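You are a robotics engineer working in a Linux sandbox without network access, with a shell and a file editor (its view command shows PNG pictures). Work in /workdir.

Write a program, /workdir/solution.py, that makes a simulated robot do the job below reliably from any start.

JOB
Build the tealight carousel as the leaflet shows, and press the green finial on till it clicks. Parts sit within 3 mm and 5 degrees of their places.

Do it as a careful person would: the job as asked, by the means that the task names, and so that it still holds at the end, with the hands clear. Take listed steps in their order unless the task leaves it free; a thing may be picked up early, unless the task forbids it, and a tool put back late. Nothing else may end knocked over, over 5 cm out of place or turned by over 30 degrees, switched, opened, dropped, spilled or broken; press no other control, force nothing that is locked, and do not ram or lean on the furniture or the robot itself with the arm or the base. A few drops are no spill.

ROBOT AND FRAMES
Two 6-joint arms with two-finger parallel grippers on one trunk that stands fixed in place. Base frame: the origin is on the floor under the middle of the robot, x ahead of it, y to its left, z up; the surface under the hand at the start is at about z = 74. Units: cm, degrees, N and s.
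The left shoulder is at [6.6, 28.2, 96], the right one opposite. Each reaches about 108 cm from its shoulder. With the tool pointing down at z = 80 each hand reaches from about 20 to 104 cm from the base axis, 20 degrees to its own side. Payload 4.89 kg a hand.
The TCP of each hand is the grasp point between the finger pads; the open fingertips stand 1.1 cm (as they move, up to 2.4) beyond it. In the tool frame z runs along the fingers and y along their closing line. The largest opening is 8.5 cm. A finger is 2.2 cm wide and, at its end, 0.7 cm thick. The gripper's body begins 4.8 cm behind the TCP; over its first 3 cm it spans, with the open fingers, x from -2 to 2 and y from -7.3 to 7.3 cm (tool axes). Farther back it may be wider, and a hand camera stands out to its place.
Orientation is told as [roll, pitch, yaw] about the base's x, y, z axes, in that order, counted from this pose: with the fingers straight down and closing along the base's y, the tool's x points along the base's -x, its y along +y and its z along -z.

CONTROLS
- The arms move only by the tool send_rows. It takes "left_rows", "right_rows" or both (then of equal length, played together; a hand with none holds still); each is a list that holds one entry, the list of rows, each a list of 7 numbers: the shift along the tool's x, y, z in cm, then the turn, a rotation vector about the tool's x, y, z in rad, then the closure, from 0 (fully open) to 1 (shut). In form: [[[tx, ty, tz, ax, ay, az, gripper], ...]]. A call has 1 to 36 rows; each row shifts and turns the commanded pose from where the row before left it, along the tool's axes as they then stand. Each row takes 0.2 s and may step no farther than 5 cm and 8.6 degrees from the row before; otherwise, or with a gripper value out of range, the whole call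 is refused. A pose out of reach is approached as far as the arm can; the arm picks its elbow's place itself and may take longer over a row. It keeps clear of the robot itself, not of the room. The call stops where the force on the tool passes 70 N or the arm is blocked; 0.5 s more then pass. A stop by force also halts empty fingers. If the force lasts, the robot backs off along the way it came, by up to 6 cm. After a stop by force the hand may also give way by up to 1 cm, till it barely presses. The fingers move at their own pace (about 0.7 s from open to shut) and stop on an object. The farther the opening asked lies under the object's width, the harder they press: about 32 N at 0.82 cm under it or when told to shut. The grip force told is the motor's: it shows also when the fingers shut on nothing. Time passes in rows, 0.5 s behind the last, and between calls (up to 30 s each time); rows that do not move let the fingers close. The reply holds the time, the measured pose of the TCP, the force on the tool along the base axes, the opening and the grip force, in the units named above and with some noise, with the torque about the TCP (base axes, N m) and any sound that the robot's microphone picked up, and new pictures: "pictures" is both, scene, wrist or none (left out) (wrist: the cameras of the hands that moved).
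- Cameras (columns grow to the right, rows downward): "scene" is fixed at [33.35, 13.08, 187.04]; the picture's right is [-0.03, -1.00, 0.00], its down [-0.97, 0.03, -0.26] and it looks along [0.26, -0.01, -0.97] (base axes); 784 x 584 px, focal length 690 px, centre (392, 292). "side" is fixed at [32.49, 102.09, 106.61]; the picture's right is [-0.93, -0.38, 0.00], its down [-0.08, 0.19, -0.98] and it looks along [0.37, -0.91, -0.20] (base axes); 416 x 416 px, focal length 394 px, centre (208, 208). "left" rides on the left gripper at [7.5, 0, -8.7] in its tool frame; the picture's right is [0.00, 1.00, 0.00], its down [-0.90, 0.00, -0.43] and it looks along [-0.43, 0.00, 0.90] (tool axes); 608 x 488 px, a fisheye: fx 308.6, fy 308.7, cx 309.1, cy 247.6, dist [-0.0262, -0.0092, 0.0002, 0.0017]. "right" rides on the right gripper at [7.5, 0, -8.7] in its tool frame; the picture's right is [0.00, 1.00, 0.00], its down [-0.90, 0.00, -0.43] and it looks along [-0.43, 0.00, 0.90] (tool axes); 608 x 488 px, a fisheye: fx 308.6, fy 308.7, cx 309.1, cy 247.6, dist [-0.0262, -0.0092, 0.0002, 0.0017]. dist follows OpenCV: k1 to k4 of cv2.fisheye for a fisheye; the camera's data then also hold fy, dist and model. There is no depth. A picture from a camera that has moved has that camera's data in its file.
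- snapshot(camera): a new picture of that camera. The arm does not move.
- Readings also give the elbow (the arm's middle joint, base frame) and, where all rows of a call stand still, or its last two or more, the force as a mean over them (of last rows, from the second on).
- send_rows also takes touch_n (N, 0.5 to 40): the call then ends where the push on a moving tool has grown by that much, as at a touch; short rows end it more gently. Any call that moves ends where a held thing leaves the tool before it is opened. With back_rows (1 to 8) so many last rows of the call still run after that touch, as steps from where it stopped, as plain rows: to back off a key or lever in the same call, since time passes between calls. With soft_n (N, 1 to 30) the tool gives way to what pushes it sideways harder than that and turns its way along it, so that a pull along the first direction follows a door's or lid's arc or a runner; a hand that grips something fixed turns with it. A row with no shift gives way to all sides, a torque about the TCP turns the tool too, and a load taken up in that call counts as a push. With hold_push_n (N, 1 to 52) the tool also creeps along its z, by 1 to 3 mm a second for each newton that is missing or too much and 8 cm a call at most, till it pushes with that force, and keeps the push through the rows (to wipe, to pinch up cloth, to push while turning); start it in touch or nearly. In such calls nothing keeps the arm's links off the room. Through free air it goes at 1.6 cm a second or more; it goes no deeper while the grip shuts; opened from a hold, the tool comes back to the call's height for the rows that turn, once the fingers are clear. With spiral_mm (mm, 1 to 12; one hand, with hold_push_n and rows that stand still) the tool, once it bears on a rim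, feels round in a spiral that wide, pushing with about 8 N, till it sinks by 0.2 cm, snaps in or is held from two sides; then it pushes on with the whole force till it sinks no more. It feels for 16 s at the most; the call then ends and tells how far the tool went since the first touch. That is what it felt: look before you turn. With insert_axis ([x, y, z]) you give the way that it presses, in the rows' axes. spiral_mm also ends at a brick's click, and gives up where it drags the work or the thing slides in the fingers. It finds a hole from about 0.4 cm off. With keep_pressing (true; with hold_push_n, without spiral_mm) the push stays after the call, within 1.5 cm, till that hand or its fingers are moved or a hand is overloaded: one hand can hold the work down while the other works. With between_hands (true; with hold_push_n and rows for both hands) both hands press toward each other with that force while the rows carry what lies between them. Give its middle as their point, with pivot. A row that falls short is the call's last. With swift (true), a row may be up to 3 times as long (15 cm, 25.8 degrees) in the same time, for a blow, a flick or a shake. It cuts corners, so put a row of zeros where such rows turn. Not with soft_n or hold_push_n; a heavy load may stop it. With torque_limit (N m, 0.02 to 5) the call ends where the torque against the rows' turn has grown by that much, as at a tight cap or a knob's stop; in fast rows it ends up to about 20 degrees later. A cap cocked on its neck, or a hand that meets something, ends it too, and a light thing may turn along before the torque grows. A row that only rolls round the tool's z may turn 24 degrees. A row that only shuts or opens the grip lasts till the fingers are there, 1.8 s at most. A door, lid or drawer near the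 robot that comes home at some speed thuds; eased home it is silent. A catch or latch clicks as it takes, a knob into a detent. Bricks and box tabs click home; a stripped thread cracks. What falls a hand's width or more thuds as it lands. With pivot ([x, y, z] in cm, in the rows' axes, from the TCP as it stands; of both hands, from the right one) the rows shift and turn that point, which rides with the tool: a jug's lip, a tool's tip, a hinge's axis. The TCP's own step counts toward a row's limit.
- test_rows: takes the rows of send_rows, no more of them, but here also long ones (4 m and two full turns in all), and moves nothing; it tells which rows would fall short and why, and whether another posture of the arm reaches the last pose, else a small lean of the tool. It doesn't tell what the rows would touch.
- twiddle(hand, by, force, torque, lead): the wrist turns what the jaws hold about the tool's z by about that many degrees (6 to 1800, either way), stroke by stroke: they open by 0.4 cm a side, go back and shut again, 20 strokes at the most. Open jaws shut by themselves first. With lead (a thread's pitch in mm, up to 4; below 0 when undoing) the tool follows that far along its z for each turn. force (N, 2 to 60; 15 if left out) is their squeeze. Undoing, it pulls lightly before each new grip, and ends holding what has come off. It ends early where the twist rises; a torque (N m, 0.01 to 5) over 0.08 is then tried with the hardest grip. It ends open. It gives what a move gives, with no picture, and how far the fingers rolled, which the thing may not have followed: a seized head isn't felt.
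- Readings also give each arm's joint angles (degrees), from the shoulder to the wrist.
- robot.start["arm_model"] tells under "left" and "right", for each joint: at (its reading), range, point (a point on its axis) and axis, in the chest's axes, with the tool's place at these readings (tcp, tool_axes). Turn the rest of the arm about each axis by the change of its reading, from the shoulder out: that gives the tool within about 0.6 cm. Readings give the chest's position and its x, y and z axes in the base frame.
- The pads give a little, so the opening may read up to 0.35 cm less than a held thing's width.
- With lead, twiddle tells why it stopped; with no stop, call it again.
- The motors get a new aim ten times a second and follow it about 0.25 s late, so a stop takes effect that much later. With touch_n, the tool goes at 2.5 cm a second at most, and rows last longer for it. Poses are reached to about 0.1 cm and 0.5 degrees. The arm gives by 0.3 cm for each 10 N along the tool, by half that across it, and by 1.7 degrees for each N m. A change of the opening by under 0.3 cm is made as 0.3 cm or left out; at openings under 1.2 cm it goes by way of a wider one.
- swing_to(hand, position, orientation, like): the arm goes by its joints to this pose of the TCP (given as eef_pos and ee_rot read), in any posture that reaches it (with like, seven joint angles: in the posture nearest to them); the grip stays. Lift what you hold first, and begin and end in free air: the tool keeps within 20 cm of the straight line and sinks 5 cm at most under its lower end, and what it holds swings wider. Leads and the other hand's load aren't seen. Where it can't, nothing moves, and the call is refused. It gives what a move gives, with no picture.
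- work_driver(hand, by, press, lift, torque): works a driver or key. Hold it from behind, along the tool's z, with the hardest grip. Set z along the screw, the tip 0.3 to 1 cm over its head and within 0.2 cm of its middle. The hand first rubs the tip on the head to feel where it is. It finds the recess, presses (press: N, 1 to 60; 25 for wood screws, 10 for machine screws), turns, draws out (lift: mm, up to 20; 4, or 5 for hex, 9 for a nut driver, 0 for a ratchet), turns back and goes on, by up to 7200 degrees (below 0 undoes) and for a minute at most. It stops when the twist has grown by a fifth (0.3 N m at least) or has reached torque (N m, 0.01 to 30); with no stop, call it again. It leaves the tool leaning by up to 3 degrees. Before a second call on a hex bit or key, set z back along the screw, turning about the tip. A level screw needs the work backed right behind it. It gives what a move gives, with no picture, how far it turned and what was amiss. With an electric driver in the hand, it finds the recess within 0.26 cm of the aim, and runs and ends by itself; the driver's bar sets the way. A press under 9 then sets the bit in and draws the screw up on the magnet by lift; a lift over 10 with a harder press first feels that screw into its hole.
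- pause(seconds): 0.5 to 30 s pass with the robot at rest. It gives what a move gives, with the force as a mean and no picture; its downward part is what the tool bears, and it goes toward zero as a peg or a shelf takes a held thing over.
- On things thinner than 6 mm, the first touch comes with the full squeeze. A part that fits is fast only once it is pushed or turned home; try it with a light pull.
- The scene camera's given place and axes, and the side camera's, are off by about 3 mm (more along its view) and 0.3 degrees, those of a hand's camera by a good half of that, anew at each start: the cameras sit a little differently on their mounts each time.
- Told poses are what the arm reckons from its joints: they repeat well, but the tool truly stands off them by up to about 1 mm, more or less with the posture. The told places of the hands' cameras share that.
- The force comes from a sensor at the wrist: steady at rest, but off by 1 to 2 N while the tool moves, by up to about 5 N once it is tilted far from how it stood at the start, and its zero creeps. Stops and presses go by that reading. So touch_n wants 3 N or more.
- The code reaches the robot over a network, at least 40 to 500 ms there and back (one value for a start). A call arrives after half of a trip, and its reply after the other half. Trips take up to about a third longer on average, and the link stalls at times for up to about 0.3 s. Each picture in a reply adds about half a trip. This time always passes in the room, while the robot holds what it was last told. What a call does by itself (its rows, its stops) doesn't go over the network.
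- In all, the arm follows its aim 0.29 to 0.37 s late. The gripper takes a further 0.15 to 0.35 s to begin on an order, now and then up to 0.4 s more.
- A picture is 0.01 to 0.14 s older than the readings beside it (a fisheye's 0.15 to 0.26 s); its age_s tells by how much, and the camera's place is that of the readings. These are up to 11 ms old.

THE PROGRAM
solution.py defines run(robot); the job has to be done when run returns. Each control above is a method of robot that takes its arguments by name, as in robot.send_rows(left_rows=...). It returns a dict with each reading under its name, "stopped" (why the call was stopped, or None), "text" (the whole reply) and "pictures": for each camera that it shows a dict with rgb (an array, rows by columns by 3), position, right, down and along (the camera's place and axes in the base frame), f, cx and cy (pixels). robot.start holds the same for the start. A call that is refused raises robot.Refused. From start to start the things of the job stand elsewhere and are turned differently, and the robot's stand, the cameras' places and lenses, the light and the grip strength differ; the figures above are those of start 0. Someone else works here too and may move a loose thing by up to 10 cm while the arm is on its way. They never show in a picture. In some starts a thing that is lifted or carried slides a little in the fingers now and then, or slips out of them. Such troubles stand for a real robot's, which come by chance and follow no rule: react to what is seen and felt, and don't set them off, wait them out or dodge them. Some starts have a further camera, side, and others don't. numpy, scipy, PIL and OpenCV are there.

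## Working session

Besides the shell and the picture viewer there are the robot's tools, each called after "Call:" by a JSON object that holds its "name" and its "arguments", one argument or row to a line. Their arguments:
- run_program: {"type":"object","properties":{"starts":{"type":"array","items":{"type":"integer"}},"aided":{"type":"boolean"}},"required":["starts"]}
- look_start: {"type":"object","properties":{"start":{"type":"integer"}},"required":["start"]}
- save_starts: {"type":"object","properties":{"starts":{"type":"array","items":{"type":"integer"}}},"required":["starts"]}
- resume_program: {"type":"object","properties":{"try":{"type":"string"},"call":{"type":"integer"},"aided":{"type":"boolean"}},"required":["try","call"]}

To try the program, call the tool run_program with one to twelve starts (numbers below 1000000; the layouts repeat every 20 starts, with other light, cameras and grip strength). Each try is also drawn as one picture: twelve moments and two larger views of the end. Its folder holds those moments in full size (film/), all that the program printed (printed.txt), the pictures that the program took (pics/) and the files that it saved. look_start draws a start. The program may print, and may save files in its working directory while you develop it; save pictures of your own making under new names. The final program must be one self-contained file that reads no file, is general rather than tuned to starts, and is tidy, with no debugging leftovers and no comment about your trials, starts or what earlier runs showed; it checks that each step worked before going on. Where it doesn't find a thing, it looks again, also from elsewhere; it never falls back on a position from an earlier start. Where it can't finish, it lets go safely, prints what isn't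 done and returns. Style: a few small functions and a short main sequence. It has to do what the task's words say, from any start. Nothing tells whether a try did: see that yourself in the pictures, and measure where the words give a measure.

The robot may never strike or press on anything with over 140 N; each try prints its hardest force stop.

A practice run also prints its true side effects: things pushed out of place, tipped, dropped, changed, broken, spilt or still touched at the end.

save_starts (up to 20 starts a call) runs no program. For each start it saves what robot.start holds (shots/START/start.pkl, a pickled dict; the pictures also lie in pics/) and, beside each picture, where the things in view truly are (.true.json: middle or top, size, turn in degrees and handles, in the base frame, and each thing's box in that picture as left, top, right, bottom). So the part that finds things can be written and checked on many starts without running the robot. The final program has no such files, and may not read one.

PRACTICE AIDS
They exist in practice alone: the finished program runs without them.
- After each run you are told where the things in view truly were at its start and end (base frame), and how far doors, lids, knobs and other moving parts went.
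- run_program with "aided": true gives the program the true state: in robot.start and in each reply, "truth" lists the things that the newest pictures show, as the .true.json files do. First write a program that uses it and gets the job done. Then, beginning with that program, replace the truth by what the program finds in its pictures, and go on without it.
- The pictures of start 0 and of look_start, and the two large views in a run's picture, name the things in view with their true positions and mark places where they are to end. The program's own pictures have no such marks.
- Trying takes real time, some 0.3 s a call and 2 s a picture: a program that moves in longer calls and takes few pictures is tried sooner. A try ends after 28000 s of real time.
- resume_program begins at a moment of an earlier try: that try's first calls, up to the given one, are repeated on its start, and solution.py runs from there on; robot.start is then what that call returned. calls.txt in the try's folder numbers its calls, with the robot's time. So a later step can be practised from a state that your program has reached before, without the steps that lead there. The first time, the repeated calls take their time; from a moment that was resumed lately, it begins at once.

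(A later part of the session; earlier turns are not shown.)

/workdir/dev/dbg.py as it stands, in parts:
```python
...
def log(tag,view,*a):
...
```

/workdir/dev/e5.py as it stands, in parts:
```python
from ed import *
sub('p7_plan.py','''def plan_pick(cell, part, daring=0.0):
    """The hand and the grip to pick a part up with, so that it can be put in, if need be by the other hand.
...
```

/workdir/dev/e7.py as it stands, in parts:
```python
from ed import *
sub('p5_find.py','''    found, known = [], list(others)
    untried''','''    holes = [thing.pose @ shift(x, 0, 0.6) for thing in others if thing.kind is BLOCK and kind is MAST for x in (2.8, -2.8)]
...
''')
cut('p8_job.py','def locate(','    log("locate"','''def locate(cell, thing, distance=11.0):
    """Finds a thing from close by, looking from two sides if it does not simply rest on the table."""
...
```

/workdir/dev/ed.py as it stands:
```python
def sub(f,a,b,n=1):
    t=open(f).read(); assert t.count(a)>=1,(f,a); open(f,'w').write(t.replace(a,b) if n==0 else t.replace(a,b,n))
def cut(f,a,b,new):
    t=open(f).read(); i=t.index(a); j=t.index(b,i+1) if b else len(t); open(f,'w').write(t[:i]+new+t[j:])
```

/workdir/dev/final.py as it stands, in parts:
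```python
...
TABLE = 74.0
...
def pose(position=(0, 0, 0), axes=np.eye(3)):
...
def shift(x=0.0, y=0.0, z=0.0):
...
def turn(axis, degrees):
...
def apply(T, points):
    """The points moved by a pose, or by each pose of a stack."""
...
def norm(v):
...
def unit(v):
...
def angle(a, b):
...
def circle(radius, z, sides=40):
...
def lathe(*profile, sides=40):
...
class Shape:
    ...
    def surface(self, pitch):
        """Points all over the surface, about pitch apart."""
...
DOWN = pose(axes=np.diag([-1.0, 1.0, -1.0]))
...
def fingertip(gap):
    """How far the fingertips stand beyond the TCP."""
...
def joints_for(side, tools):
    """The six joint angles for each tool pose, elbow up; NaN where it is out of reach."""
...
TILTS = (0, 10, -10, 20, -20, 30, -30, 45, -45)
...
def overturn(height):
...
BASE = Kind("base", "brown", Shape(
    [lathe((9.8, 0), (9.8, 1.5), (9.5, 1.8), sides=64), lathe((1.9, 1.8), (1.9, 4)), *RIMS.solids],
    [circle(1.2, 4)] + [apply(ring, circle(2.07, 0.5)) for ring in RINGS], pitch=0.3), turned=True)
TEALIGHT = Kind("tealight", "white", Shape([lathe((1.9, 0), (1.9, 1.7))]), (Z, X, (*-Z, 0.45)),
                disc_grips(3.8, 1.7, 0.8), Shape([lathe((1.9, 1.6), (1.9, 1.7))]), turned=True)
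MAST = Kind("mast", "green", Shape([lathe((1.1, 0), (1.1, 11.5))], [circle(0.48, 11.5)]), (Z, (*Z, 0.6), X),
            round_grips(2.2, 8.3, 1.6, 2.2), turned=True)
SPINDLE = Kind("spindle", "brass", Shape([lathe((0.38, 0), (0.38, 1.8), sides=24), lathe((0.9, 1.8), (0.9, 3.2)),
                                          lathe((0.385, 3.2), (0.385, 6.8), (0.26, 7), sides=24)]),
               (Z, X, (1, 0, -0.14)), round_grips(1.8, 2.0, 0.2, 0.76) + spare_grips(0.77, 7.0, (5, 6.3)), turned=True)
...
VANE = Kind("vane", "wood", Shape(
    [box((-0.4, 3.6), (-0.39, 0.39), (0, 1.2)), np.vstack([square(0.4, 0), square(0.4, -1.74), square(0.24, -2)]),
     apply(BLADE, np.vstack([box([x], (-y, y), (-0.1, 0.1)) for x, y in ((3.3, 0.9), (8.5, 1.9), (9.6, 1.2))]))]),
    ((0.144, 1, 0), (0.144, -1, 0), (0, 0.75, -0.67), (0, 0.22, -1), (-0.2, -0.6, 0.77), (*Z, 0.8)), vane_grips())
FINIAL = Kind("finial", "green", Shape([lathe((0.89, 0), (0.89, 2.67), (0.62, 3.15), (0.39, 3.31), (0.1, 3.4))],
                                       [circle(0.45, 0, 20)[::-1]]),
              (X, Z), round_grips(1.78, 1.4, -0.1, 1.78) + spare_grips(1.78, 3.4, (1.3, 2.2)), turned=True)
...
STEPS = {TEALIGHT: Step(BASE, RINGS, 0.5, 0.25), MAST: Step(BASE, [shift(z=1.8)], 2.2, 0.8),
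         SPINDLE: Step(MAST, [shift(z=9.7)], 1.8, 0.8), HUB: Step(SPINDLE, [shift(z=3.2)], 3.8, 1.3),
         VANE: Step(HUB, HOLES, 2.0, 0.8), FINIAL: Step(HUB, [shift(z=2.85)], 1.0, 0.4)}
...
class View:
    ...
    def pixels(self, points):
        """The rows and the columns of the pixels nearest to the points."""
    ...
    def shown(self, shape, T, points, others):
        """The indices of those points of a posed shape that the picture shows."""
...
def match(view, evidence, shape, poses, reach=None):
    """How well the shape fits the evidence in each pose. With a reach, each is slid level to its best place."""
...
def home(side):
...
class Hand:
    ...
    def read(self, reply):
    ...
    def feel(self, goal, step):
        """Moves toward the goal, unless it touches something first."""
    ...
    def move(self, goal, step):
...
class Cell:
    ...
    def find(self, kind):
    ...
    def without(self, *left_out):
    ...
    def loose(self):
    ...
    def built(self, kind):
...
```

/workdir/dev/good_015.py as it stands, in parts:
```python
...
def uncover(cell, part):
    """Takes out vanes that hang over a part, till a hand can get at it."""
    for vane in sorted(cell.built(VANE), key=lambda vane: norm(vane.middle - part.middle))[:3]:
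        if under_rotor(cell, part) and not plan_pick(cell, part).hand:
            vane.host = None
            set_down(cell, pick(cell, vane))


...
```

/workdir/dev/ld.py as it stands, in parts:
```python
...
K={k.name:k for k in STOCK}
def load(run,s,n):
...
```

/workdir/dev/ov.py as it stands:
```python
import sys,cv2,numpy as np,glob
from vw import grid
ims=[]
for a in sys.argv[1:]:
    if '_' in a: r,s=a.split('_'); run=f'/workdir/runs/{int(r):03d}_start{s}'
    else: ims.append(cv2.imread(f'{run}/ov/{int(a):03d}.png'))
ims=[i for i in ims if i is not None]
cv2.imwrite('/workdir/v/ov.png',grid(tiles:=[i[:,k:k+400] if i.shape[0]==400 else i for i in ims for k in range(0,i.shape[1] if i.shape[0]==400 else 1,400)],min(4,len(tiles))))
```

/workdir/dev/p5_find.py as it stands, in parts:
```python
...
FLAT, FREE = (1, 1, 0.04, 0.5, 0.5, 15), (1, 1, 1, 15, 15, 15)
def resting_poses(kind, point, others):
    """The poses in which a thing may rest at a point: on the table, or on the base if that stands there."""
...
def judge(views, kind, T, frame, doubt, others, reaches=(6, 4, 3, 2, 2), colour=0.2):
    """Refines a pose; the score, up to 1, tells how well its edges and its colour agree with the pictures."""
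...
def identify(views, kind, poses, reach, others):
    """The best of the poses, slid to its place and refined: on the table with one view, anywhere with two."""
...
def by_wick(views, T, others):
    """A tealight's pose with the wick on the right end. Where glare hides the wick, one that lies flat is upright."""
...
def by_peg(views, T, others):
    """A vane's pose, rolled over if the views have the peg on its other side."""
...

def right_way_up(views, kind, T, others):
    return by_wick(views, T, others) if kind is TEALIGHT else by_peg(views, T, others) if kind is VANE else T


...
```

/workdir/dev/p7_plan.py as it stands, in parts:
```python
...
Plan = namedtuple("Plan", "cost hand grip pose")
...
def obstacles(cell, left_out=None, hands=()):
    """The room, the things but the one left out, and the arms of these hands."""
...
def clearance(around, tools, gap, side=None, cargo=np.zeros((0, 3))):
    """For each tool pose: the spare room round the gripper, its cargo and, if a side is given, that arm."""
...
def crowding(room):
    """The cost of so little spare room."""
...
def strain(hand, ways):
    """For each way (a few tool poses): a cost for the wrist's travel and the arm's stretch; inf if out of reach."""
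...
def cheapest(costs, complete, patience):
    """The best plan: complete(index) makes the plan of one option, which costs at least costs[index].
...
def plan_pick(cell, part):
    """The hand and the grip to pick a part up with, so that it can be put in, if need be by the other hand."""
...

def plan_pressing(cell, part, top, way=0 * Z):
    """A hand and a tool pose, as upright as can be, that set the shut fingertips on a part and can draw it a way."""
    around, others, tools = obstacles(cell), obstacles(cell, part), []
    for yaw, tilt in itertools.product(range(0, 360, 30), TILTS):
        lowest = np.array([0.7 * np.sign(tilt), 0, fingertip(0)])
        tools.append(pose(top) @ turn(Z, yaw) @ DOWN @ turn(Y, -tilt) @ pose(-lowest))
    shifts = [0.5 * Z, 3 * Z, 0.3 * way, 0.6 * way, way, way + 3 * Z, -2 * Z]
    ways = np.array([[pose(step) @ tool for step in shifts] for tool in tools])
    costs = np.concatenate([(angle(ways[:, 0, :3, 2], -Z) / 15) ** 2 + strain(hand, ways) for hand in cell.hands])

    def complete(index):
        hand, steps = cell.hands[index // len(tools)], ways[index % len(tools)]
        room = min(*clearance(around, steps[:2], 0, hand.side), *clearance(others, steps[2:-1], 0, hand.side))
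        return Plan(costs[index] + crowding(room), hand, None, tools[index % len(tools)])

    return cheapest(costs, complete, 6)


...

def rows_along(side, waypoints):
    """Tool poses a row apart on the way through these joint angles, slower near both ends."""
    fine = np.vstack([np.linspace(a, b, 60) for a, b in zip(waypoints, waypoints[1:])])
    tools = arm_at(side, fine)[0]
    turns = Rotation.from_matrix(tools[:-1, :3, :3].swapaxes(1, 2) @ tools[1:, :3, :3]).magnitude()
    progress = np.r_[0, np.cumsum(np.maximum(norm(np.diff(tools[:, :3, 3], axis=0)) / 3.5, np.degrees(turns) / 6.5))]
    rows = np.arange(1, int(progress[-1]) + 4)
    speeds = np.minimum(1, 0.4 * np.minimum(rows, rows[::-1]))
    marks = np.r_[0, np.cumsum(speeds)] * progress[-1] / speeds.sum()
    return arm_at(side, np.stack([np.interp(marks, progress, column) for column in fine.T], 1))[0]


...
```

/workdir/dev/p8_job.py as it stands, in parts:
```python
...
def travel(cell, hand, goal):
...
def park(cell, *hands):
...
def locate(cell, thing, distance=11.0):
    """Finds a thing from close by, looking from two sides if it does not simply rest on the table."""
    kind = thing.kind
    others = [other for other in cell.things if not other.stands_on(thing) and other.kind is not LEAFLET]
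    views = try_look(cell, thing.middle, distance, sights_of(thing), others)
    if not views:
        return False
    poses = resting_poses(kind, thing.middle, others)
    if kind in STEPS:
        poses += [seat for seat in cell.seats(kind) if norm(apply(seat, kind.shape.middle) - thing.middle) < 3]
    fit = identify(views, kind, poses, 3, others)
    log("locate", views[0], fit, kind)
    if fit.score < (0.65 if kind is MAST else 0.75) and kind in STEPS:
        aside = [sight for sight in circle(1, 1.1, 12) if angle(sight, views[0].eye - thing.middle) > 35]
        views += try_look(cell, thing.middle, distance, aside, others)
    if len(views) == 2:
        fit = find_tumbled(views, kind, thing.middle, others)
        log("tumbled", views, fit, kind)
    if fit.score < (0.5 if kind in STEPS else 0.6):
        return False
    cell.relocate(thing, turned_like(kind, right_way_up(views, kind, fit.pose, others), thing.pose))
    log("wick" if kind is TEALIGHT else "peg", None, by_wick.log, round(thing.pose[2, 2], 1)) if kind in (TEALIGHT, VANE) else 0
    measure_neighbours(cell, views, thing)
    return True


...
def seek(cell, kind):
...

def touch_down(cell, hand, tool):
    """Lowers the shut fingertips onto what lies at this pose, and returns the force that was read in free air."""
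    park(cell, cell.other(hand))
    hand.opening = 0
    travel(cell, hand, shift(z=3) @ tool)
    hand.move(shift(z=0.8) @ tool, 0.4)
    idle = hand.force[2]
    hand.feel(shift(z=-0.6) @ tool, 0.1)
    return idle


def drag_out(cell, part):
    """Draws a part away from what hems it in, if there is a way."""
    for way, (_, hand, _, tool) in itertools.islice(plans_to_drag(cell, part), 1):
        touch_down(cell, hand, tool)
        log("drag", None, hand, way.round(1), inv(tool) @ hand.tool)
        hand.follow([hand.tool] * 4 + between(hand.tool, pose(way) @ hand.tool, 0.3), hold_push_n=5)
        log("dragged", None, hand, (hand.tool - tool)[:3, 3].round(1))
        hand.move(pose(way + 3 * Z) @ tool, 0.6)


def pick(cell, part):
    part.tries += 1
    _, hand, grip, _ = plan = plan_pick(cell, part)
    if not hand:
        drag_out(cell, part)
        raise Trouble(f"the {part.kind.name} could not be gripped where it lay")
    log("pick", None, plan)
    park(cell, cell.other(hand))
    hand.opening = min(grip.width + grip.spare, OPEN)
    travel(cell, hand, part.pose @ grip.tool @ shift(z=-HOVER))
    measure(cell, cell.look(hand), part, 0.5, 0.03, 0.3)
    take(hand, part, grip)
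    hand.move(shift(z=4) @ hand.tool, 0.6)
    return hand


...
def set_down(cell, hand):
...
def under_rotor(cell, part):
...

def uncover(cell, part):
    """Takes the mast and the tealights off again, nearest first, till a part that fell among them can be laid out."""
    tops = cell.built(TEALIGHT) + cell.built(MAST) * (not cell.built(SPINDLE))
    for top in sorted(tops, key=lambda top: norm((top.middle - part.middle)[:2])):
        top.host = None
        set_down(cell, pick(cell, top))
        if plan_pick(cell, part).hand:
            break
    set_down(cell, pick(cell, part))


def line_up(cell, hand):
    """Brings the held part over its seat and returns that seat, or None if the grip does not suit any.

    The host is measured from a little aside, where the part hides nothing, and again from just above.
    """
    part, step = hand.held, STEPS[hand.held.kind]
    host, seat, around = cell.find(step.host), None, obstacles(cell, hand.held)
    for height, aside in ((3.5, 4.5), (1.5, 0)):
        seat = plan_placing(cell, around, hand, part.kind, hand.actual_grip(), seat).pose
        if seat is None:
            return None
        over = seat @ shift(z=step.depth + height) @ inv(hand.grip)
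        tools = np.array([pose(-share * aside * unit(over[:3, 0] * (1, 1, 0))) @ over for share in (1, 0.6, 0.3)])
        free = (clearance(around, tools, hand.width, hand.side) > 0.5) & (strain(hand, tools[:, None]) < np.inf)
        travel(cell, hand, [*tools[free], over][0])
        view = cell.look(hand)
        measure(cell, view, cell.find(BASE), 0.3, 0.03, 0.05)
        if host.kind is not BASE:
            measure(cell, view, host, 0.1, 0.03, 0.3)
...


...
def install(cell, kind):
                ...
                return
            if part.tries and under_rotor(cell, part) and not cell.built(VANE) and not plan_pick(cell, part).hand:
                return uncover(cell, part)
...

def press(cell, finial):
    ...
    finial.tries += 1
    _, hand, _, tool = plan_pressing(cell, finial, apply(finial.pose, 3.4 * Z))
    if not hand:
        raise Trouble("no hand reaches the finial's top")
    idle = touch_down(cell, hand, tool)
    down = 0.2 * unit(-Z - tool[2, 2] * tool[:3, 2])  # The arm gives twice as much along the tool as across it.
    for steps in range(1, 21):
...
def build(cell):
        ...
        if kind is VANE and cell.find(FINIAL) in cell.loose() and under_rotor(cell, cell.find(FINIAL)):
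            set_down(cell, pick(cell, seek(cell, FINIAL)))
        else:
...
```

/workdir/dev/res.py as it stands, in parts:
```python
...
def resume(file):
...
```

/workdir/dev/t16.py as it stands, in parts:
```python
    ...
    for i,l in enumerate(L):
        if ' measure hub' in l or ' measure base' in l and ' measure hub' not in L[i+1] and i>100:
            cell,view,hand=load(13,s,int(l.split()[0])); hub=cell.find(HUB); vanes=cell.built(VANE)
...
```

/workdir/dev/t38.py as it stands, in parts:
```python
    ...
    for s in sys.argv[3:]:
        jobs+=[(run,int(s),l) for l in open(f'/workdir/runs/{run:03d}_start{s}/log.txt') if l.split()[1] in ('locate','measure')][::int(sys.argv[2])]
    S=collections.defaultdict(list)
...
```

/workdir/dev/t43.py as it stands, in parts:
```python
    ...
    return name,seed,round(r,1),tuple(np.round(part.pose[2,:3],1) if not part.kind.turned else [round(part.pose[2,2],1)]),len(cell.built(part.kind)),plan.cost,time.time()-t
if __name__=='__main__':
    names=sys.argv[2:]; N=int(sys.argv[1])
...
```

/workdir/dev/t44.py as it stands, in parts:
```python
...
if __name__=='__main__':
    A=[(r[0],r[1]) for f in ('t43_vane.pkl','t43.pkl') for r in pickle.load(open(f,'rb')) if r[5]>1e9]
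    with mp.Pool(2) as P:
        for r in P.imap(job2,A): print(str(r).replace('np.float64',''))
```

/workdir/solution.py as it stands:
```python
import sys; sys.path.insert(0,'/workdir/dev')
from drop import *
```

```bash
cd /workdir/dev && python ov.py 32_0 311 314 337 351 354 366; cp /workdir/v/ov.png /workdir/v/ov1.png; cd /workdir; for s in 3 9 18 1; do echo "== $s"; n=$(grep -E "DROP" runs/032_start$s/log.txt | tail -1 | cut -d' ' -f1); awk -v n=$n '$1>=n' runs/032_start$s/log.txt | grep -E "locate|tumbled|drag|pick" | cut -c1-130 | head -8; done
```

```text
== 3
333 locate finial 0.80 (69.58 9.59 75.80) yaw -4.6 tilt 0.9
343 locate finial 0.80 (69.62 9.48 75.78) yaw 30.3 tilt 0.3
353 locate finial 0.82 (69.68 9.49 75.77) yaw 63.5 tilt 0.2
363 locate finial 0.82 (69.67 9.48 75.80) yaw -2.9 tilt 0.3
375 locate finial 0.79 (69.68 9.51 75.77) yaw 11.4 tilt 0.4
385 locate finial 0.83 (69.67 9.47 75.80) yaw -14.0 tilt 0.1
397 locate finial 0.79 (69.70 9.45 75.77) yaw 4.4 tilt 0.2
409 locate finial 0.77 (69.65 9.51 75.78) yaw -10.0 tilt 0.2
== 9
304 locate finial 0.84 (83.54 9.40 76.69) yaw 11.8 tilt 90.0
316 locate finial 0.84 (83.56 9.41 76.65) yaw 30.6 tilt 89.6
328 locate finial 0.84 (83.57 9.48 76.72) yaw -140.6 tilt 90.2
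338 locate finial 0.85 (83.55 9.48 76.69) yaw 18.4 tilt 89.9
348 locate finial 0.84 (83.58 9.52 76.72) yaw -142.9 tilt 90.1
358 locate finial 0.82 (83.49 9.43 76.75) yaw -133.0 tilt 90.3
368 locate finial 0.84 (83.49 9.52 76.71) yaw -144.6 tilt 90.0
378 locate finial 0.84 (83.48 9.54 76.72) yaw -143.7 tilt 90.1
== 18
227 locate vane 0.85 (97.43 16.55 75.15) yaw -165.2 tilt 167.8
229 drag left t=1097.6 gap 0.0 f 30.2 F [2.2, -1.1, 1.5] STOP row 12 (left hand): touch   [-5.5  2.3  0. ] -0.07 -0.04 -0.10 | 0.1
230 dragged left t=1103.7 gap 0.0 f 31.6 F [4.8, -2.8, 5.4]  [-5.1  2.6 -0.6]
240 locate vane 0.92 (55.19 -19.39 74.41) yaw -74.5 tilt 90.1
242 pick 5.7 left w 0.2 final False tilt 38 in-part 119 at [ 55. -19.  74.]
260 locate vane 0.90 (43.30 -11.62 74.43) yaw -105.2 tilt 90.2
262 pick 5.5 left w 0.2 final False tilt 31 in-part 120 at [ 43. -12.  74.]
280 locate vane 0.82 (97.45 15.47 75.05) yaw -168.1 tilt 132.0
== 1
231 locate vane 0.49 (95.25 -9.90 74.47) yaw 52.1 tilt 89.9
232 tumbled vane 0.80 (96.55 -8.83 75.28) yaw 51.3 tilt 132.8
244 locate vane 0.79 (96.59 -8.74 75.07) yaw 51.5 tilt 132.1
255 locate vane 0.81 (96.59 -8.77 75.08) yaw 51.6 tilt 131.8
266 locate vane 0.80 (96.59 -8.76 75.07) yaw 51.6 tilt 132.0
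277 locate vane 0.81 (96.68 -8.77 75.05) yaw 51.6 tilt 132.0
287 locate vane 0.80 (96.69 -8.77 75.05) yaw 51.6 tilt 132.0
297 locate vane 0.79 (96.60 -8.75 75.06) yaw 51.7 tilt 132.2
```

View /workdir/v/ov1.png

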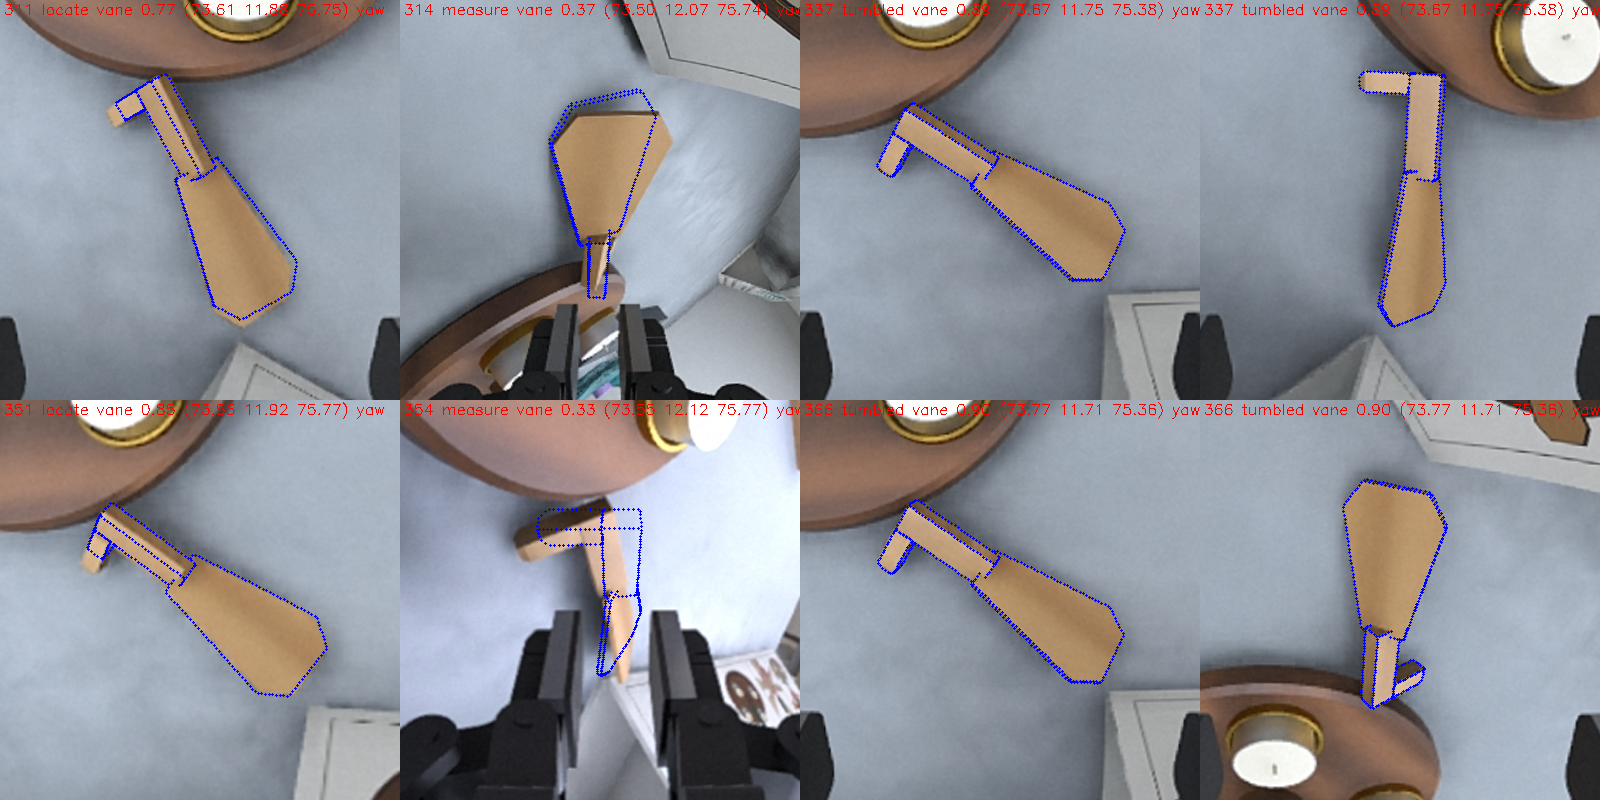

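```bash
cd /workdir && grep -E "drag" runs/032_start7/log.txt runs/032_start18/log.txt | cut -c1-175 | head -24; grep -E "locate vane" runs/032_start18/log.txt | tail -11 | cut -c1-80; cd dev; cat > t45.py <<'E'
from t43 import *
def real(run,s,name):
    L=open(f'/workdir/runs/{run:03d}_start{s}/log.txt').read().split('\n')
    l=[l for l in L if re.match(rf'\d+ (tumbled|locate) {name}',l)]
    l=([x for x in l if 'tumbled' in x] if s==0 else l)[-1]; n=int(l.split()[0])
    n=next(int(x.split()[0]) for x in L[n:] if ' measure base' in x) if any(' measure base' in x for x in L[n:]) else n
    cell=load(run,s,n)[0]
    for h in cell.hands: h.tool=home(h.side); h.joints=joints_for(h.side,h.tool)[0]; h.held=None; h.gap=h.opening=OPEN
    return cell,next(t for t in cell.loose() if t.kind is K[name]),0
def plans_to_push(cell, part):
    points, ways = apply(part.pose, part.kind.shape.surface(0.3)), circle(6, 0, 16)
    floor, tree = TABLE + 1.8 * (points[:, 2].min() > TABLE + 1.4), obstacles(cell, part).tree
    upper=points[points[:, 2] > floor + 0.35]
    room = tree.query(upper + ways[:, None, None] * np.linspace(0.25, 1, 8)[:, None, None])[0].min(2)
    gain = np.minimum(room[:, -1], 4) + 0.4 * np.minimum(norm(part.middle + ways - cell.find(BASE).middle), 18)
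    for way in [ways[index] for index in np.argsort(-gain) if room[index].min() > 0.3][:NW]:
        for share in (0, -0.4, 0.4):
            spot = part.middle + share * part.kind.shape.radius * part.pose[:3, 2 * part.kind.turned]
            lane = (points-spot)[np.abs(np.cross(unit(way),points-spot)[:,2])<1.6]
            start = np.r_[(spot + unit(way)*((lane@unit(way)).min()-1.5))[:2], floor+0.4]
            if (plan := plan_pressing(cell, part, start, way+unit(way))).hand:
                yield way, plan
NW=8
def job2(a):
    res=[]
    for f in (plans_to_push,plans_to_drag):
        cell,part,r=(real if len(a)==3 else sample)(*a); out=[]
        for k in range(3):
            t=time.time(); w=next(f(cell,part),None)
            if w is None: out.append('none'); break
            part.pose=pose(w[0])@part.pose
            c=plan_pick(cell,part).cost
            out.append((round(angle(w[1].pose[:3,2],-Z)),round(c),round(time.time()-t)) if c<np.inf else '-')
            if c<np.inf: break
        res.append(out)
    return a,res
if __name__=='__main__':
    A=[(29,17,'vane'),(32,0,'vane'),(32,1,'vane'),(32,18,'vane'),(32,3,'finial'),(32,9,'finial')]+[(r[0],r[1]) for f in ('t43_vane.pkl','t43.pkl') for r in pickle.load(open(f,'rb')) if r[5]>1e9]
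    with mp.Pool(2) as P:
        for r in P.imap(job2,A): print(str(r).replace('np.float64',''),flush=True)
E
OMP_NUM_THREADS=1 OPENBLAS_NUM_THREADS=1 timeout 570 python t45.py
```

```text
runs/032_start18/log.txt:229 drag left t=1097.6 gap 0.0 f 30.2 F [2.2, -1.1, 1.5] STOP row 12 (left hand): touch   [-5.5  2.3  0. ] -0.07 -0.04 -0.10 | 0.1 0.1 -0.2
runs/032_start18/log.txt:230 dragged left t=1103.7 gap 0.0 f 31.6 F [4.8, -2.8, 5.4]  [-5.1  2.6 -0.6]
runs/032_start18/log.txt:282 drag left t=1386.4 gap 0.0 f 31.4 F [0.2, -1.6, 2.4] STOP row 13 (left hand): touch   [-5.5  2.3  0. ] -0.05 0.03 0.04 | -0.1 0.1 0.0
runs/032_start18/log.txt:283 dragged left t=1392.5 gap 0.0 f 31.0 F [4.1, -3.2, 7.1]  [-5.3  2.1 -0.5]
runs/032_start18/log.txt:296 drag left t=1441.2 gap 0.0 f 28.5 F [0.3, -1.0, 1.6] STOP row 12 (left hand): touch   [-5.5  2.3  0. ] -0.06 -0.07 -0.04 | -0.1 0.1 0.0
runs/032_start18/log.txt:297 dragged left t=1447.3 gap 0.0 f 28.7 F [2.6, -2.2, 4.6]  [-5.3  2.1 -0.5]
runs/032_start18/log.txt:309 drag left t=1496.6 gap 0.0 f 31.4 F [0.1, -1.8, 1.6] STOP row 13 (left hand): touch   [-5.5  2.3  0. ] -0.01 0.00 0.01 | -0.1 -0.1 -0.4
runs/032_start18/log.txt:310 dragged left t=1502.5 gap 0.0 f 31.2 F [4.1, -3.3, 7.7]  [-5.3  2.2 -0.5]
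runs/032_start18/log.txt:323 drag left t=1561.9 gap 0.0 f 32.1 F [0.7, -1.4, 1.6] STOP row 13 (left hand): touch   [-5.5  2.3  0. ] -0.05 0.04 0.00 | -0.4 -0.0 0.1
runs/032_start18/log.txt:324 dragged left t=1568.0 gap 0.0 f 31.2 F [3.8, -2.7, 6.3]  [-5.2  2.1 -0.5]
runs/032_start18/log.txt:336 drag left t=1615.7 gap 0.0 f 32.5 F [0.7, -1.3, 1.2] STOP row 12 (left hand): touch   [-5.5  2.3  0. ] 0.07 0.02 0.01 | -0.2 -0.2 0.1
runs/032_start18/log.txt:337 dragged left t=1621.8 gap 0.0 f 31.9 F [3.9, -3.5, 6.9]  [-5.2  2.2 -0.5]
runs/032_start18/log.txt:349 drag left t=1666.4 gap 0.0 f 20.7 F [0.6, -0.8, 1.6] STOP row 13 (left hand): touch   [-5.5  2.3  0. ] 0.00 0.04 -0.01 | 0.0 0.0 -0.3
runs/032_start18/log.txt:350 dragged left t=1672.3 gap 0.0 f 21.4 F [2.9, -1.9, 4.0]  [-5.6  2.4 -0.6]
runs/032_start18/log.txt:366 drag left t=1730.1 gap 0.0 f 29.2 F [0.6, -0.9, 1.1] STOP row 14 (left hand): touch   [-5.5  2.3  0. ] -0.01 0.02 0.15 | -0.1 0.0 -0.2
runs/032_start18/log.txt:367 dragged left t=1736.0 gap 0.0 f 28.9 F [5.1, -3.3, 6.9]  [-5.4  2.2 -0.7]
runs/032_start18/log.txt:379 drag left t=1792.3 gap 0.0 f 31.5 F [0.5, -1.9, 1.7] STOP row 13 (left hand): touch   [-5.5  2.3  0. ] -0.03 -0.02 0.04 | 0.3 0.1 -0.1
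runs/032_start18/log.txt:380 dragged left t=1798.3 gap 0.0 f 30.8 F [4.8, -3.7, 8.0]  [-5.2  2.  -0.5]
runs/032_start18/log.txt:393 drag left t=1845.2 gap 0.0 f 24.0 F [0.7, -2.0, 1.5] STOP row 14 (left hand): touch   [-5.5  2.3  0. ] -0.02 -0.06 0.02 | -0.3 0.0 -0.1
runs/032_start18/log.txt:394 dragged left t=1851.1 gap 0.0 f 24.2 F [3.5, -2.5, 5.7]  [-5.2  2.1 -0.6]
runs/032_start18/log.txt:406 drag left t=1906.4 gap 0.0 f 32.3 F [1.4, -2.3, 1.4]  [-0. -6.  0.] 0.16 -0.03 0.51 | -0.2 -0.1 -0.2
runs/032_start18/log.txt:407 dragged left t=1912.3 gap 0.0 f 31.6 F [0.7, -0.8, 5.4]  [ 0.2 -6.  -0.7]
260 locate vane 0.90 (43.30 -11.62 74.43) yaw -105.2 tilt 90.2
280 locate vane 0.82 (97.45 15.47 75.05) yaw -168.1 tilt 132.0
294 locate vane 0.84 (97.43 15.71 75.00) yaw -167.5 tilt 131.6
307 locate vane 0.81 (97.68 14.88 75.04) yaw -168.5 tilt 132.1
321 locate vane 0.81 (97.53 15.05 75.07) yaw -167.5 tilt 132.0
334 locate vane 0.78 (97.47 15.24 75.05) yaw -166.5 tilt 131.7
347 locate vane 0.81 (97.34 15.39 75.07) yaw -165.6 tilt 132.1
363 locate vane 0.70 (96.97 16.23 75.24) yaw -163.6 tilt 167.0
377 locate vane 0.81 (96.79 15.87 75.06) yaw -163.8 tilt 131.9
391 locate vane 0.84 (96.76 16.18 75.01) yaw -162.9 tilt 131.6
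404 locate vane 0.81 (96.15 16.94 75.72) yaw -162.7 tilt 39.7
((29, 17, 'vane'), [[(45, 7, 8)], [(30, 7, 1)]])
((32, 0, 'vane'), [[(10, 15, 1)], [(20, 15, 1)]])
((32, 1, 'vane'), [['none'], ['none']])
((32, 18, 'vane'), [[(45, 14, 1)], [(10, 14, 1)]])
((32, 3, 'finial'), [['none'], ['none']])
((32, 9, 'finial'), [['none'], ['none']])
(('vane', 21), [[(0, 19, 2)], [(10, 19, 1)]])
(('vane', 66), [['-', (20, 11, 1)], ['-', (10, 11, 0)]])
(('vane', 72), [[(10, 11, 1)], [(0, 11, 0)]])
(('vane', 91), [[(0, 5, 0)], [(10, 5, 0)]])
(('vane', 92), [['none'], ['none']])
(('vane', 124), [['-', '-', '-'], ['-', (45, 12, 0)]])
(('vane', 135), [[(10, 19, 0)], [(10, 19, 0)]])
(('vane', 139), [['-', '-', (45, 14, 1)], ['-', (45, 13, 1)]])
(('vane', 165), [[(10, 6, 7)], [(10, 5, 1)]])
(('finial', 17), [[(45, 9, 13)], [(30, 8, 2)]])
(('finial', 26), [[(30, 9, 5)], [(20, 11, 4)]])
(('finial', 46), [['-', (45, 14, 1)], ['-', (45, 14, 1)]])
(('finial', 54), [['none'], [(45, 7, 2)]])
(('spindle', 17), [[(30, 7, 8)], [(45, 7, 8)]])
(('mast', 12), [['-', (10, 8, 3)], ['-', '-', '-']])
(('mast', 16), [[(0, 9, 1)], [(0, 9, 1)]])
```

```bash
cd /workdir/dev && python - <<'E'
from ed import *
s=open('p7_plan.py').read()
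i=s.index('def plan_pressing'); j=s.index('def rows_along')
s=s[:i]+'''def plan_poking(cell, part, point, way):
    """A hand and a tool pose, as upright as can be, that bring the shut fingertips down to a point at a part.

    From there they are free to push the part this way.
    """
    around, others, tools = obstacles(cell), obstacles(cell, part), []
    for yaw, tilt in itertools.product(range(0, 360, 30), TILTS):
        lowest = np.array([0.7 * np.sign(tilt), 0, fingertip(0)])
        tools.append(pose(point) @ turn(Z, yaw) @ DOWN @ turn(Y, -tilt) @ pose(-lowest))
    shifts = [0.5 * Z, 3 * Z, 0.3 * way, 0.6 * way, way, way + 3 * Z, -2 * Z]
    ways = np.array([[pose(step) @ tool for step in shifts] for tool in tools])
    costs = np.concatenate([(angle(ways[:, 0, :3, 2], -Z) / 15) ** 2 + strain(hand, ways) for hand in cell.hands])

    def complete(index):
        hand, steps = cell.hands[index // len(tools)], ways[index % len(tools)]
        room = min(*clearance(around, steps[:2], 0, hand.side), *clearance(others, steps[2:-1], 0, hand.side))
        return Plan(costs[index] + crowding(room), hand, None, tools[index % len(tools)])

    return cheapest(costs, complete, 6)


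def pushes(cell, part):
    """Points behind a part, with the ways from them that push it out to where it has more room; the best first."""
    points, ways = apply(part.pose, part.kind.shape.surface(0.3)), circle(1, 0, 16)
    level = TABLE + 0.4 + 1.8 * (points[:, 2].min() > TABLE + 1.4)
    pushed = points[points[:, 2] > level] + ways[:, None, None] * np.linspace(1.5, 6, 8)[:, None, None]
    room = obstacles(cell, part).tree.query(pushed)[0].min(2)
    gain = np.minimum(room[:, -1], 4) + 0.4 * np.minimum(norm(part.middle + 6 * ways - cell.find(BASE).middle), 18)
    for way in [ways[index] for index in np.argsort(-gain) if room[index].min() > 0.3][:8]:
        for share in (0, -0.4, 0.4):
            spot = part.middle + share * part.kind.shape.radius * part.pose[:3, 2 * part.kind.turned]
            lane = (points - spot)[np.abs(np.cross(way, points - spot)[:, 2]) < 1.6]
            yield np.r_[(spot + way * (np.min(lane @ way) - 1.5))[:2], level], 7 * way


'''+s[j:]
open('p7_plan.py','w').write(s)
s=open('p8_job.py').read()
i=s.index('def touch_down'); j=s.index('def pick(')
s=s[:i]+'''def push_out(cell, part):
    """Pushes a part away from what hems it in, if there is a way."""
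    for start, way in pushes(cell, part):
        _, hand, _, tool = plan_poking(cell, part, start, way)
        if hand:
            park(cell, cell.other(hand))
            hand.opening = 0
            travel(cell, hand, shift(z=3) @ tool)
            log("push", None, hand, way.round(1), round(angle(tool[:3, 2], -Z)))
            if hand.feel(tool, 0.3):
                hand.feel(pose(way) @ tool, 0.4)
            log("pushed", None, hand, (hand.tool - tool)[:3, 3].round(1))
            return hand.move(shift(z=3) @ hand.tool, 0.6)


'''+s[j:]
open('p8_job.py','w').write(s)
sub('p8_job.py','drag_out(cell, part)','push_out(cell, part)')
sub('p8_job.py','''plan_pressing(cell, finial, apply(finial.pose, 3.4 * Z))''','''plan_poking(cell, finial, apply(finial.pose, 3.4 * Z), -0.2 * Z)''')
sub('p8_job.py','''    idle = touch_down(cell, hand, tool)
''','''    park(cell, cell.other(hand))
    hand.opening = 0
    travel(cell, hand, shift(z=3) @ tool)
    hand.move(shift(z=0.8) @ tool, 0.4)
    idle = hand.force[2]
    hand.feel(shift(z=-0.6) @ tool, 0.1)
''')
cut('p8_job.py','def uncover','def line_up','''def uncover(cell, part):
    """Lays out a part that lies under the rotor. If it is out of reach again, what is built is taken off for it."""
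    tops = cell.built(VANE) + cell.built(TEALIGHT) + cell.built(MAST) * (not cell.built(SPINDLE))
    for top in sorted(tops, key=lambda top: (top.kind is not VANE, norm((top.middle - part.middle)[:2]))):
        if not part.tries or plan_pick(cell, part).hand:
            break
        top.host = None
        set_down(cell, pick(cell, top))
    set_down(cell, pick(cell, part))


''')
sub('p8_job.py','''part.tries and under_rotor(cell, part) and not cell.built(VANE) and not plan_pick(cell, part).hand:''','''under_rotor(cell, part) and not plan_pick(cell, part).hand:''')
sub('p8_job.py','''            set_down(cell, pick(cell, seek(cell, FINIAL)))''','''            uncover(cell, seek(cell, FINIAL))''')
sub('p8_job.py','''    if fit.score < (0.65 if kind is MAST else 0.75) and kind in STEPS:''','''    if kind in STEPS and fit.score < (0.65 if kind is MAST else 0.75) + 0.05 * min(thing.tries, 3):''')
sub('p5_find.py','''def right_way_up(views, kind, T, others):
    return by_wick(views, T, others) if kind is TEALIGHT else by_peg(views, T, others) if kind is VANE else T
''','''def by_hole(views, T, others):
    """The pose of a mast that does not stand, with the hole at the right end if a view shows either end."""
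    face = lathe((0.2, 11.5), (0.8, 11.5))
    for view, (end, other) in itertools.product(views[::-1], itertools.permutations((T, T @ overturn(11.5)))):
        aslant = angle(view.eye - apply(end, 11.5 * Z), end[:3, 2])
        if T[2, 2] < 0.95 and aslant < 75 and len(view.shown(MAST.shape, end, face, others)) == len(face):
            middle, rim = np.median(view.image[tuple(view.pixels(apply(end, face)))].sum(1).reshape(2, -1), 1)
            by_wick.log = round(aslant), round(float(middle / rim), 2)  # DEBUG
            return end if middle < 0.88 * rim else other
    return T


def right_way_up(views, kind, T, others):
    check = {TEALIGHT: by_wick, VANE: by_peg, MAST: by_hole}.get(kind)
    return check(views, T, others) if check else T
''')
E
grep -n -A3 "def cut" ed.py; sed -n '/^def uncover/,/^def line_up/p' p8_job.py; python build.py
cat > t46.py <<'E'
# hole statistics over all logged mast views
from ld import *
import re,collections
face = lathe((0.2, 11.5), (0.8, 11.5)); R=collections.defaultdict(list)
for d in sorted(glob.glob('../runs/02[789]_*')+glob.glob('../runs/032_*')):
    run,s=map(int,re.findall(r'\d+',d))
    for l in open(d+'/log.txt'):
        m=re.match(r'(\d+) (locate|measure) mast (\S+) \((\S+) (\S+) (\S+)\) yaw (\S+) tilt (\S+)',l)
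        if not m or float(m[3])<.55: continue
        cell,view,hand=load(run,s,int(m[1])); mast=cell.find(MAST)
        if cell.built(SPINDLE): continue
        others=cell.without(mast)
        T=judge([view],MAST,mast.pose,pose(mast.middle),FLAT,others).pose if m[2]=='measure' else identify([view],MAST,resting_poses(MAST,mast.middle,others),3,others).pose
        for k,end in enumerate((T,T@overturn(11.5))):
            a=angle(view.eye-apply(end,11.5*Z),end[:3,2])
            if a<80 and len(view.shown(MAST.shape,end,face,others))==len(face):
                mid,rim=np.median(view.image[tuple(view.pixels(apply(end,face)))].sum(1).reshape(2,-1),1)
                lying=abs(T[2,2])<.5
                R['lying' if lying else 'flipped' if (run,s)==(32,10) and int(m[1])>85 else 'up'].append((round(float(mid/rim),2),round(a))+((run,s,int(m[1]),k) if lying else ()))
for k,v in R.items(): print(k,len(v),sorted(v) if len(v)<25 else (sorted(v)[:5],sorted(v)[-12:]))
E
timeout 570 python t46.py
```

```text
3:def cut(f,a,b,new):
4-    t=open(f).read(); i=t.index(a); j=t.index(b,i+1) if b else len(t); open(f,'w').write(t[:i]+new+t[j:])
def uncover(cell, part):
    """Lays out a part that lies under the rotor. If it is out of reach again, what is built is taken off for it."""
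    tops = cell.built(VANE) + cell.built(TEALIGHT) + cell.built(MAST) * (not cell.built(SPINDLE))
    for top in sorted(tops, key=lambda top: (top.kind is not VANE, norm((top.middle - part.middle)[:2]))):
        if not part.tries or plan_pick(cell, part).hand:
            break
        top.host = None
        set_down(cell, pick(cell, top))
    set_down(cell, pick(cell, part))


def line_up(cell, hand):
1866 lines; longest 120
up 186 ([(0.02, 28), (0.02, 30), (0.02, 31), (0.03, 27), (0.03, 27)], [(0.22, 32), (0.22, 32), (0.23, 2), (0.23, 3), (0.23, 4), (0.23, 33), (0.24, 30), (0.27, 3), (0.28, 32), (0.31, 30), (0.62, 22), (0.63, 21)])
lying 3 [(0.08, 21, 32, 7, 81, 0), (0.56, 69, 32, 10, 77, 1), (0.73, 70, 32, 10, 75, 1)]
flipped 49 ([(0.97, 31), (0.98, 4), (0.98, 14), (0.98, 15), (0.99, 2)], [(1.0, 26), (1.01, 3), (1.01, 4), (1.01, 5), (1.01, 9), (1.01, 9), (1.01, 10), (1.01, 11), (1.01, 15), (1.01, 16), (1.01, 16), (1.01, 18)])
```

```bash
cd /workdir/dev && cat > mkres.py <<'E'
"""python mkres.py RUN_START:LOGLINE ... : finds the calls, and writes a solution.py that resumes at any of them"""
import sys,re
M={}
for a in sys.argv[1:]:
    rs,n=a.split(':'); r,s=rs.split('_'); d=f'/workdir/runs/{int(r):03d}_start{s}'
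    L=open(d+'/log.txt').read().split('\n')
    if n=='drop': n=[int(l.split()[0]) for l in L if ' DROP ' in l][-1]
    l=next(l for l in L[int(n)-1:] if re.match(r'\d+ install',l)); t=float(l.split('t=')[1])
    c=[x.split() for x in open(d+'/calls.txt') if x[0].isdigit()]
    call=min(c,key=lambda x:abs(float(x[1])-t)); M[t]=f'{d}/ov/{int(l.split()[0]):03d}.state'
    print(d[-11:],l,'call',call)
open('/workdir/solution.py','w').write(f"""import sys; sys.path.insert(0,'/workdir/dev')
from res import resume
M={M}
def run(robot):
    resume(M[min(M,key=lambda t:abs(t-robot.start['clock']))])(robot)
""")
E
python mkres.py 32_0:drop 32_3:drop 32_9:drop 32_18:drop 32_10:drop
```

```text
/032_start0 308 install vane 5 t=1331.4 call ['620', '1331.4', 's', 'send_rows']
/032_start3 332 install finial 0 t=1557.9 call ['685', '1557.9', 's', 'send_rows']
/032_start9 303 install finial 0 t=1337.2 call ['631', '1337.2', 's', 'send_rows']
032_start18 224 install vane 3 t=1056.8 call ['447', '1056.8', 's', 'send_rows']
032_start10 74 install mast 0 t=326.7 call ['153', '326.7', 's', 'send_rows']
```

Call:
{"name": "resume_program", "arguments": {
  "try": "032_start9",
  "call": 631
}}

```text
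start 9: the program ran to its end; ended at 1853 s after 211 calls; force stops 0; side effects: none; picture: runs/033_start9/film.png
truly, at the start (base frame, cm): carousel base middle [76.5, 8.4, 76.0], turned -82.0 degrees; tealight middle [70.1, 47.1, 75.1], turned -111.0 degrees; tealight middle [62.3, 30.6, 75.1], turned -128.0 degrees; tealight middle [61.2, 12.1, 75.1], turned -133.0 degrees; tealight middle [56.1, 19.2, 75.1], turned -27.0 degrees; green mast middle [74.6, 35.5, 80.3], turned 79.0 degrees; brass spindle middle [74.4, 24.1, 77.5], turned 63.0 degrees; red hub middle [54.8, -5.0, 75.3], turned 133.0 degrees; wooden vane middle [46.1, 13.3, 75.1], turned 155.0 degrees; wooden vane middle [85.7, -16.8, 75.1], turned -153.0 degrees; wooden vane middle [57.5, -37.7, 75.1], turned -20.0 degrees; wooden vane middle [58.1, -20.4, 75.1], turned -48.0 degrees; wooden vane middle [60.7, -31.7, 75.1], turned 143.0 degrees; wooden vane middle [86.0, -30.8, 75.1], turned -120.0 degrees; green finial middle [91.5, -6.6, 74.9], turned -86.0 degrees; vane holder middle [72.2, -19.5, 75.4], turned -90.0 degrees
truly, at the end (base frame, cm): carousel base middle [76.5, 8.4, 76.0], turned -82.0 degrees; tealight middle [81.8, 4.6, 76.9], turned -152.0 degrees; tealight middle [72.5, 3.1, 76.9], turned -153.0 degrees; tealight middle [71.1, 12.3, 76.9], turned -127.0 degrees; tealight middle [80.5, 13.7, 76.9], turned -34.0 degrees; green mast middle [76.5, 8.4, 81.5], turned 61.0 degrees; brass spindle middle [76.5, 8.4, 89.0], turned 74.0 degrees; red hub middle [76.5, 8.4, 90.0], turned 158.0 degrees; wooden vane middle [77.4, 2.1, 91.0], turned -82.0 degrees; wooden vane middle [75.7, 14.8, 91.0], turned 98.0 degrees; wooden vane middle [81.6, 12.4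, 91.0], turned 38.0 degrees; wooden vane middle [82.5, 6.0, 91.0], turned -22.0 degrees; wooden vane middle [70.6, 10.9, 91.0], turned 158.0 degrees; wooden vane middle [71.4, 4.5, 91.0], turned -142.0 degrees; green finial middle [76.5, 8.4, 93.1], turned -12.0 degrees; pink tablet middle [41.9, -57.0, 79.0], turned -90.0 degrees
Trouble: the finial could not be gripped where it lay.
The carousel is built, and the finial has clicked on.
```

Call:
{"name": "resume_program", "arguments": {
  "try": "032_start0",
  "call": 620
}}

```text
start 0: the program ran to its end; ended at 1703 s after 155 calls; force stops 0; side effects: none; picture: runs/034_start0/film.png
truly, at the start (base frame, cm): carousel base middle [63.8, 7.8, 76.0], turned -86.0 degrees; tealight middle [40.6, 22.2, 75.1], turned -24.0 degrees; tealight middle [68.1, 24.7, 75.1], turned 98.0 degrees; tealight middle [80.8, 14.9, 75.1], turned 24.0 degrees; tealight middle [47.6, 10.2, 75.1], turned 122.0 degrees; green mast middle [59.7, 36.8, 80.3], turned 74.0 degrees; brass spindle middle [60.2, 23.4, 77.5], turned -126.0 degrees; red hub middle [37.9, 13.5, 75.3], turned -176.0 degrees; wooden vane middle [55.9, -9.3, 75.1], turned 3.0 degrees; wooden vane middle [83.3, -6.9, 75.1], turned -20.0 degrees; wooden vane middle [84.3, -19.7, 75.1], turned -119.0 degrees; wooden vane middle [35.5, -2.3, 75.1], turned -13.0 degrees; wooden vane middle [46.1, -20.5, 75.1], turned -114.0 degrees; wooden vane middle [48.6, -32.6, 75.1], turned 111.0 degrees; green finial middle [52.1, -17.1, 74.9], turned -34.0 degrees; vane holder middle [65.5, -19.1, 75.4], turned -87.0 degrees
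truly, at the end (base frame, cm): carousel base middle [63.8, 7.8, 76.0], turned -86.0 degrees; tealight middle [59.4, 2.9, 76.9], turned -38.0 degrees; tealight middle [68.1, 12.8, 76.9], turned 88.0 degrees; tealight middle [68.7, 3.4, 76.9], turned 19.0 degrees; tealight middle [58.7, 12.2, 76.9], turned 128.0 degrees; green mast middle [63.8, 7.8, 81.5], turned 46.0 degrees; brass spindle middle [63.8, 7.8, 89.0], turned -164.0 degrees; red hub middle [63.8, 7.8, 90.0], turned -176.0 degrees; wooden vane middle [67.4, 2.5, 91.0], turned -56.0 degrees; wooden vane middle [60.9, 2.0, 91.0], turned -116.0 degrees; wooden vane middle [57.4, 7.4, 91.0], turned -176.0 degrees; wooden vane middle [66.6, 13.6, 91.0], turned 64.0 degrees; wooden vane middle [70.2, 8.2, 91.0], turned 4.0 degrees; wooden vane middle [60.2, 13.1, 91.0], turned 124.0 degrees; green finial middle [63.8, 7.8, 93.1], turned 16.0 degrees; pink tablet middle [31.9, -57.0, 79.0], turned -90.0 degrees
truly, parts that move: window handle turns from 0 (shut) to 90 (open) degrees: 0 at the start, 0 to 0 on the way, 0 at the end
Trouble: the vane could not be gripped where it lay.
Trouble: the finial slipped out of the right hand.
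The carousel is built, and the finial has clicked on.
```

```bash
cd /workdir && cat solution.py | cut -c1-200; for r in 033_start9 034_start0; do echo == $r; grep -E "push|locate|TROUBLE|pick|install|tumbled|down|missed" runs/$r/log.txt | sed 's/TROUBLE.*\] \(the\|no\|forced\)/TROUBLE \1/' | cut -c1-140 | head -32; done
```

```text
import sys; sys.path.insert(0,'/workdir/dev')
from res import resume
M={1331.4: '/workdir/runs/032_start0/ov/308.state', 1557.9: '/workdir/runs/032_start3/ov/332.state', 1337.2: '/workdir/runs/032_start9/ov/303.state', 1056.8: '/workdir/runs/032_start18/ov/224.state', 
def run(robot):
    resume(M[min(M,key=lambda t:abs(t-robot.start['clock']))])(robot)
== 033_start9
9 install finial 0 t=1341.4
10 locate finial 0.84 (83.56 9.39 76.66) yaw 31.5 tilt 89.6
11 TROUBLE the finial could not be gripped where it lay  
20 install finial 0 t=1382.3
21 locate finial 0.83 (83.54 9.40 76.66) yaw 29.9 tilt 89.6
22 pick 4.4 left w 0.78 final True tilt 8 in-part 10 at [78.  8. 91.]
25 down left t=1422.3 gap 0.8 f 33.2 F [-1.8, -2.7, -0.6] 
26 pick 3.5 left w 0.78 final True tilt 12 in-part 10 at [78. 10. 91.]
29 down left t=1450.1 gap 0.8 f 33.0 F [-0.3, -1.3, -0.7] 
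30 pick 8.9 left w 1.78 final False tilt 15 in-part 105 at [84.  9. 77.]
33 down left t=1489.6 gap 1.76 f 27.7 F [-0.5, -0.8, 0.3] 
34 install vane 4 t=1492.9
37 locate vane 0.90 (49.50 3.86 74.40) yaw -29.3 tilt 90.5
39 pick 5.4 right w 0.2 final False tilt 30 in-part 119 at [50.  4. 74.]
56 install vane 5 t=1606.5
57 locate vane 0.86 (49.53 20.01 74.39) yaw -28.1 tilt 90.5
59 pick 5.2 right w 0.2 final False tilt 30 in-part 119 at [50. 20. 74.]
76 install finial 0 t=1723.6
77 locate finial 0.95 (54.07 -18.84 74.81) yaw -150.3 tilt 90.4
78 pick 7.0 right w 1.78 final False tilt 0 in-part 90 at [ 54. -19.  75.]
== 034_start0
10 install vane 5 t=1347.9
11 locate vane 0.73 (73.61 11.80 75.72) yaw 58.7 tilt 39.2
12 tumbled vane 0.91 (73.67 11.76 75.36) yaw 56.6 tilt 58.2
14 push left t=1384.5 gap 0.0 f 23.2 F [0.0, -0.7, -1.0]  [ 4.9 -4.9  0. ] 20
15 pushed left t=1391.4 gap 0.0 f 23.5 F [-0.5, -1.1, -1.8] STOP row 17 (left hand): touch   [ 4.  -3.9  0.1]
16 TROUBLE the vane could not be gripped where it lay  
26 install vane 5 t=1410.1
27 locate vane 0.91 (77.18 8.62 74.53) yaw 62.8 tilt 90.3
29 pick 7.2 right w 0.2 final False tilt 48 in-part 116 at [77.  9. 75.]
46 install finial 0 t=1525.9
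47 locate finial 0.96 (50.80 -16.10 74.93) yaw 149.4 tilt 89.4
48 pick 6.6 right w 1.78 final False tilt 1 in-part 90 at [ 51. -16.  75.]
52 TROUBLE the finial slipped out of the right hand  
61 install finial 0 t=1567.3
62 locate finial 0.05 (55.04 -20.94 74.90) yaw 134.7 tilt 90.2
63 tumbled finial 0.87 (55.14 -20.89 74.85) yaw 42.1 tilt 89.1
64 pick 7.0 right w 1.78 final False tilt 1 in-part 90 at [ 55. -21.  75.]
```

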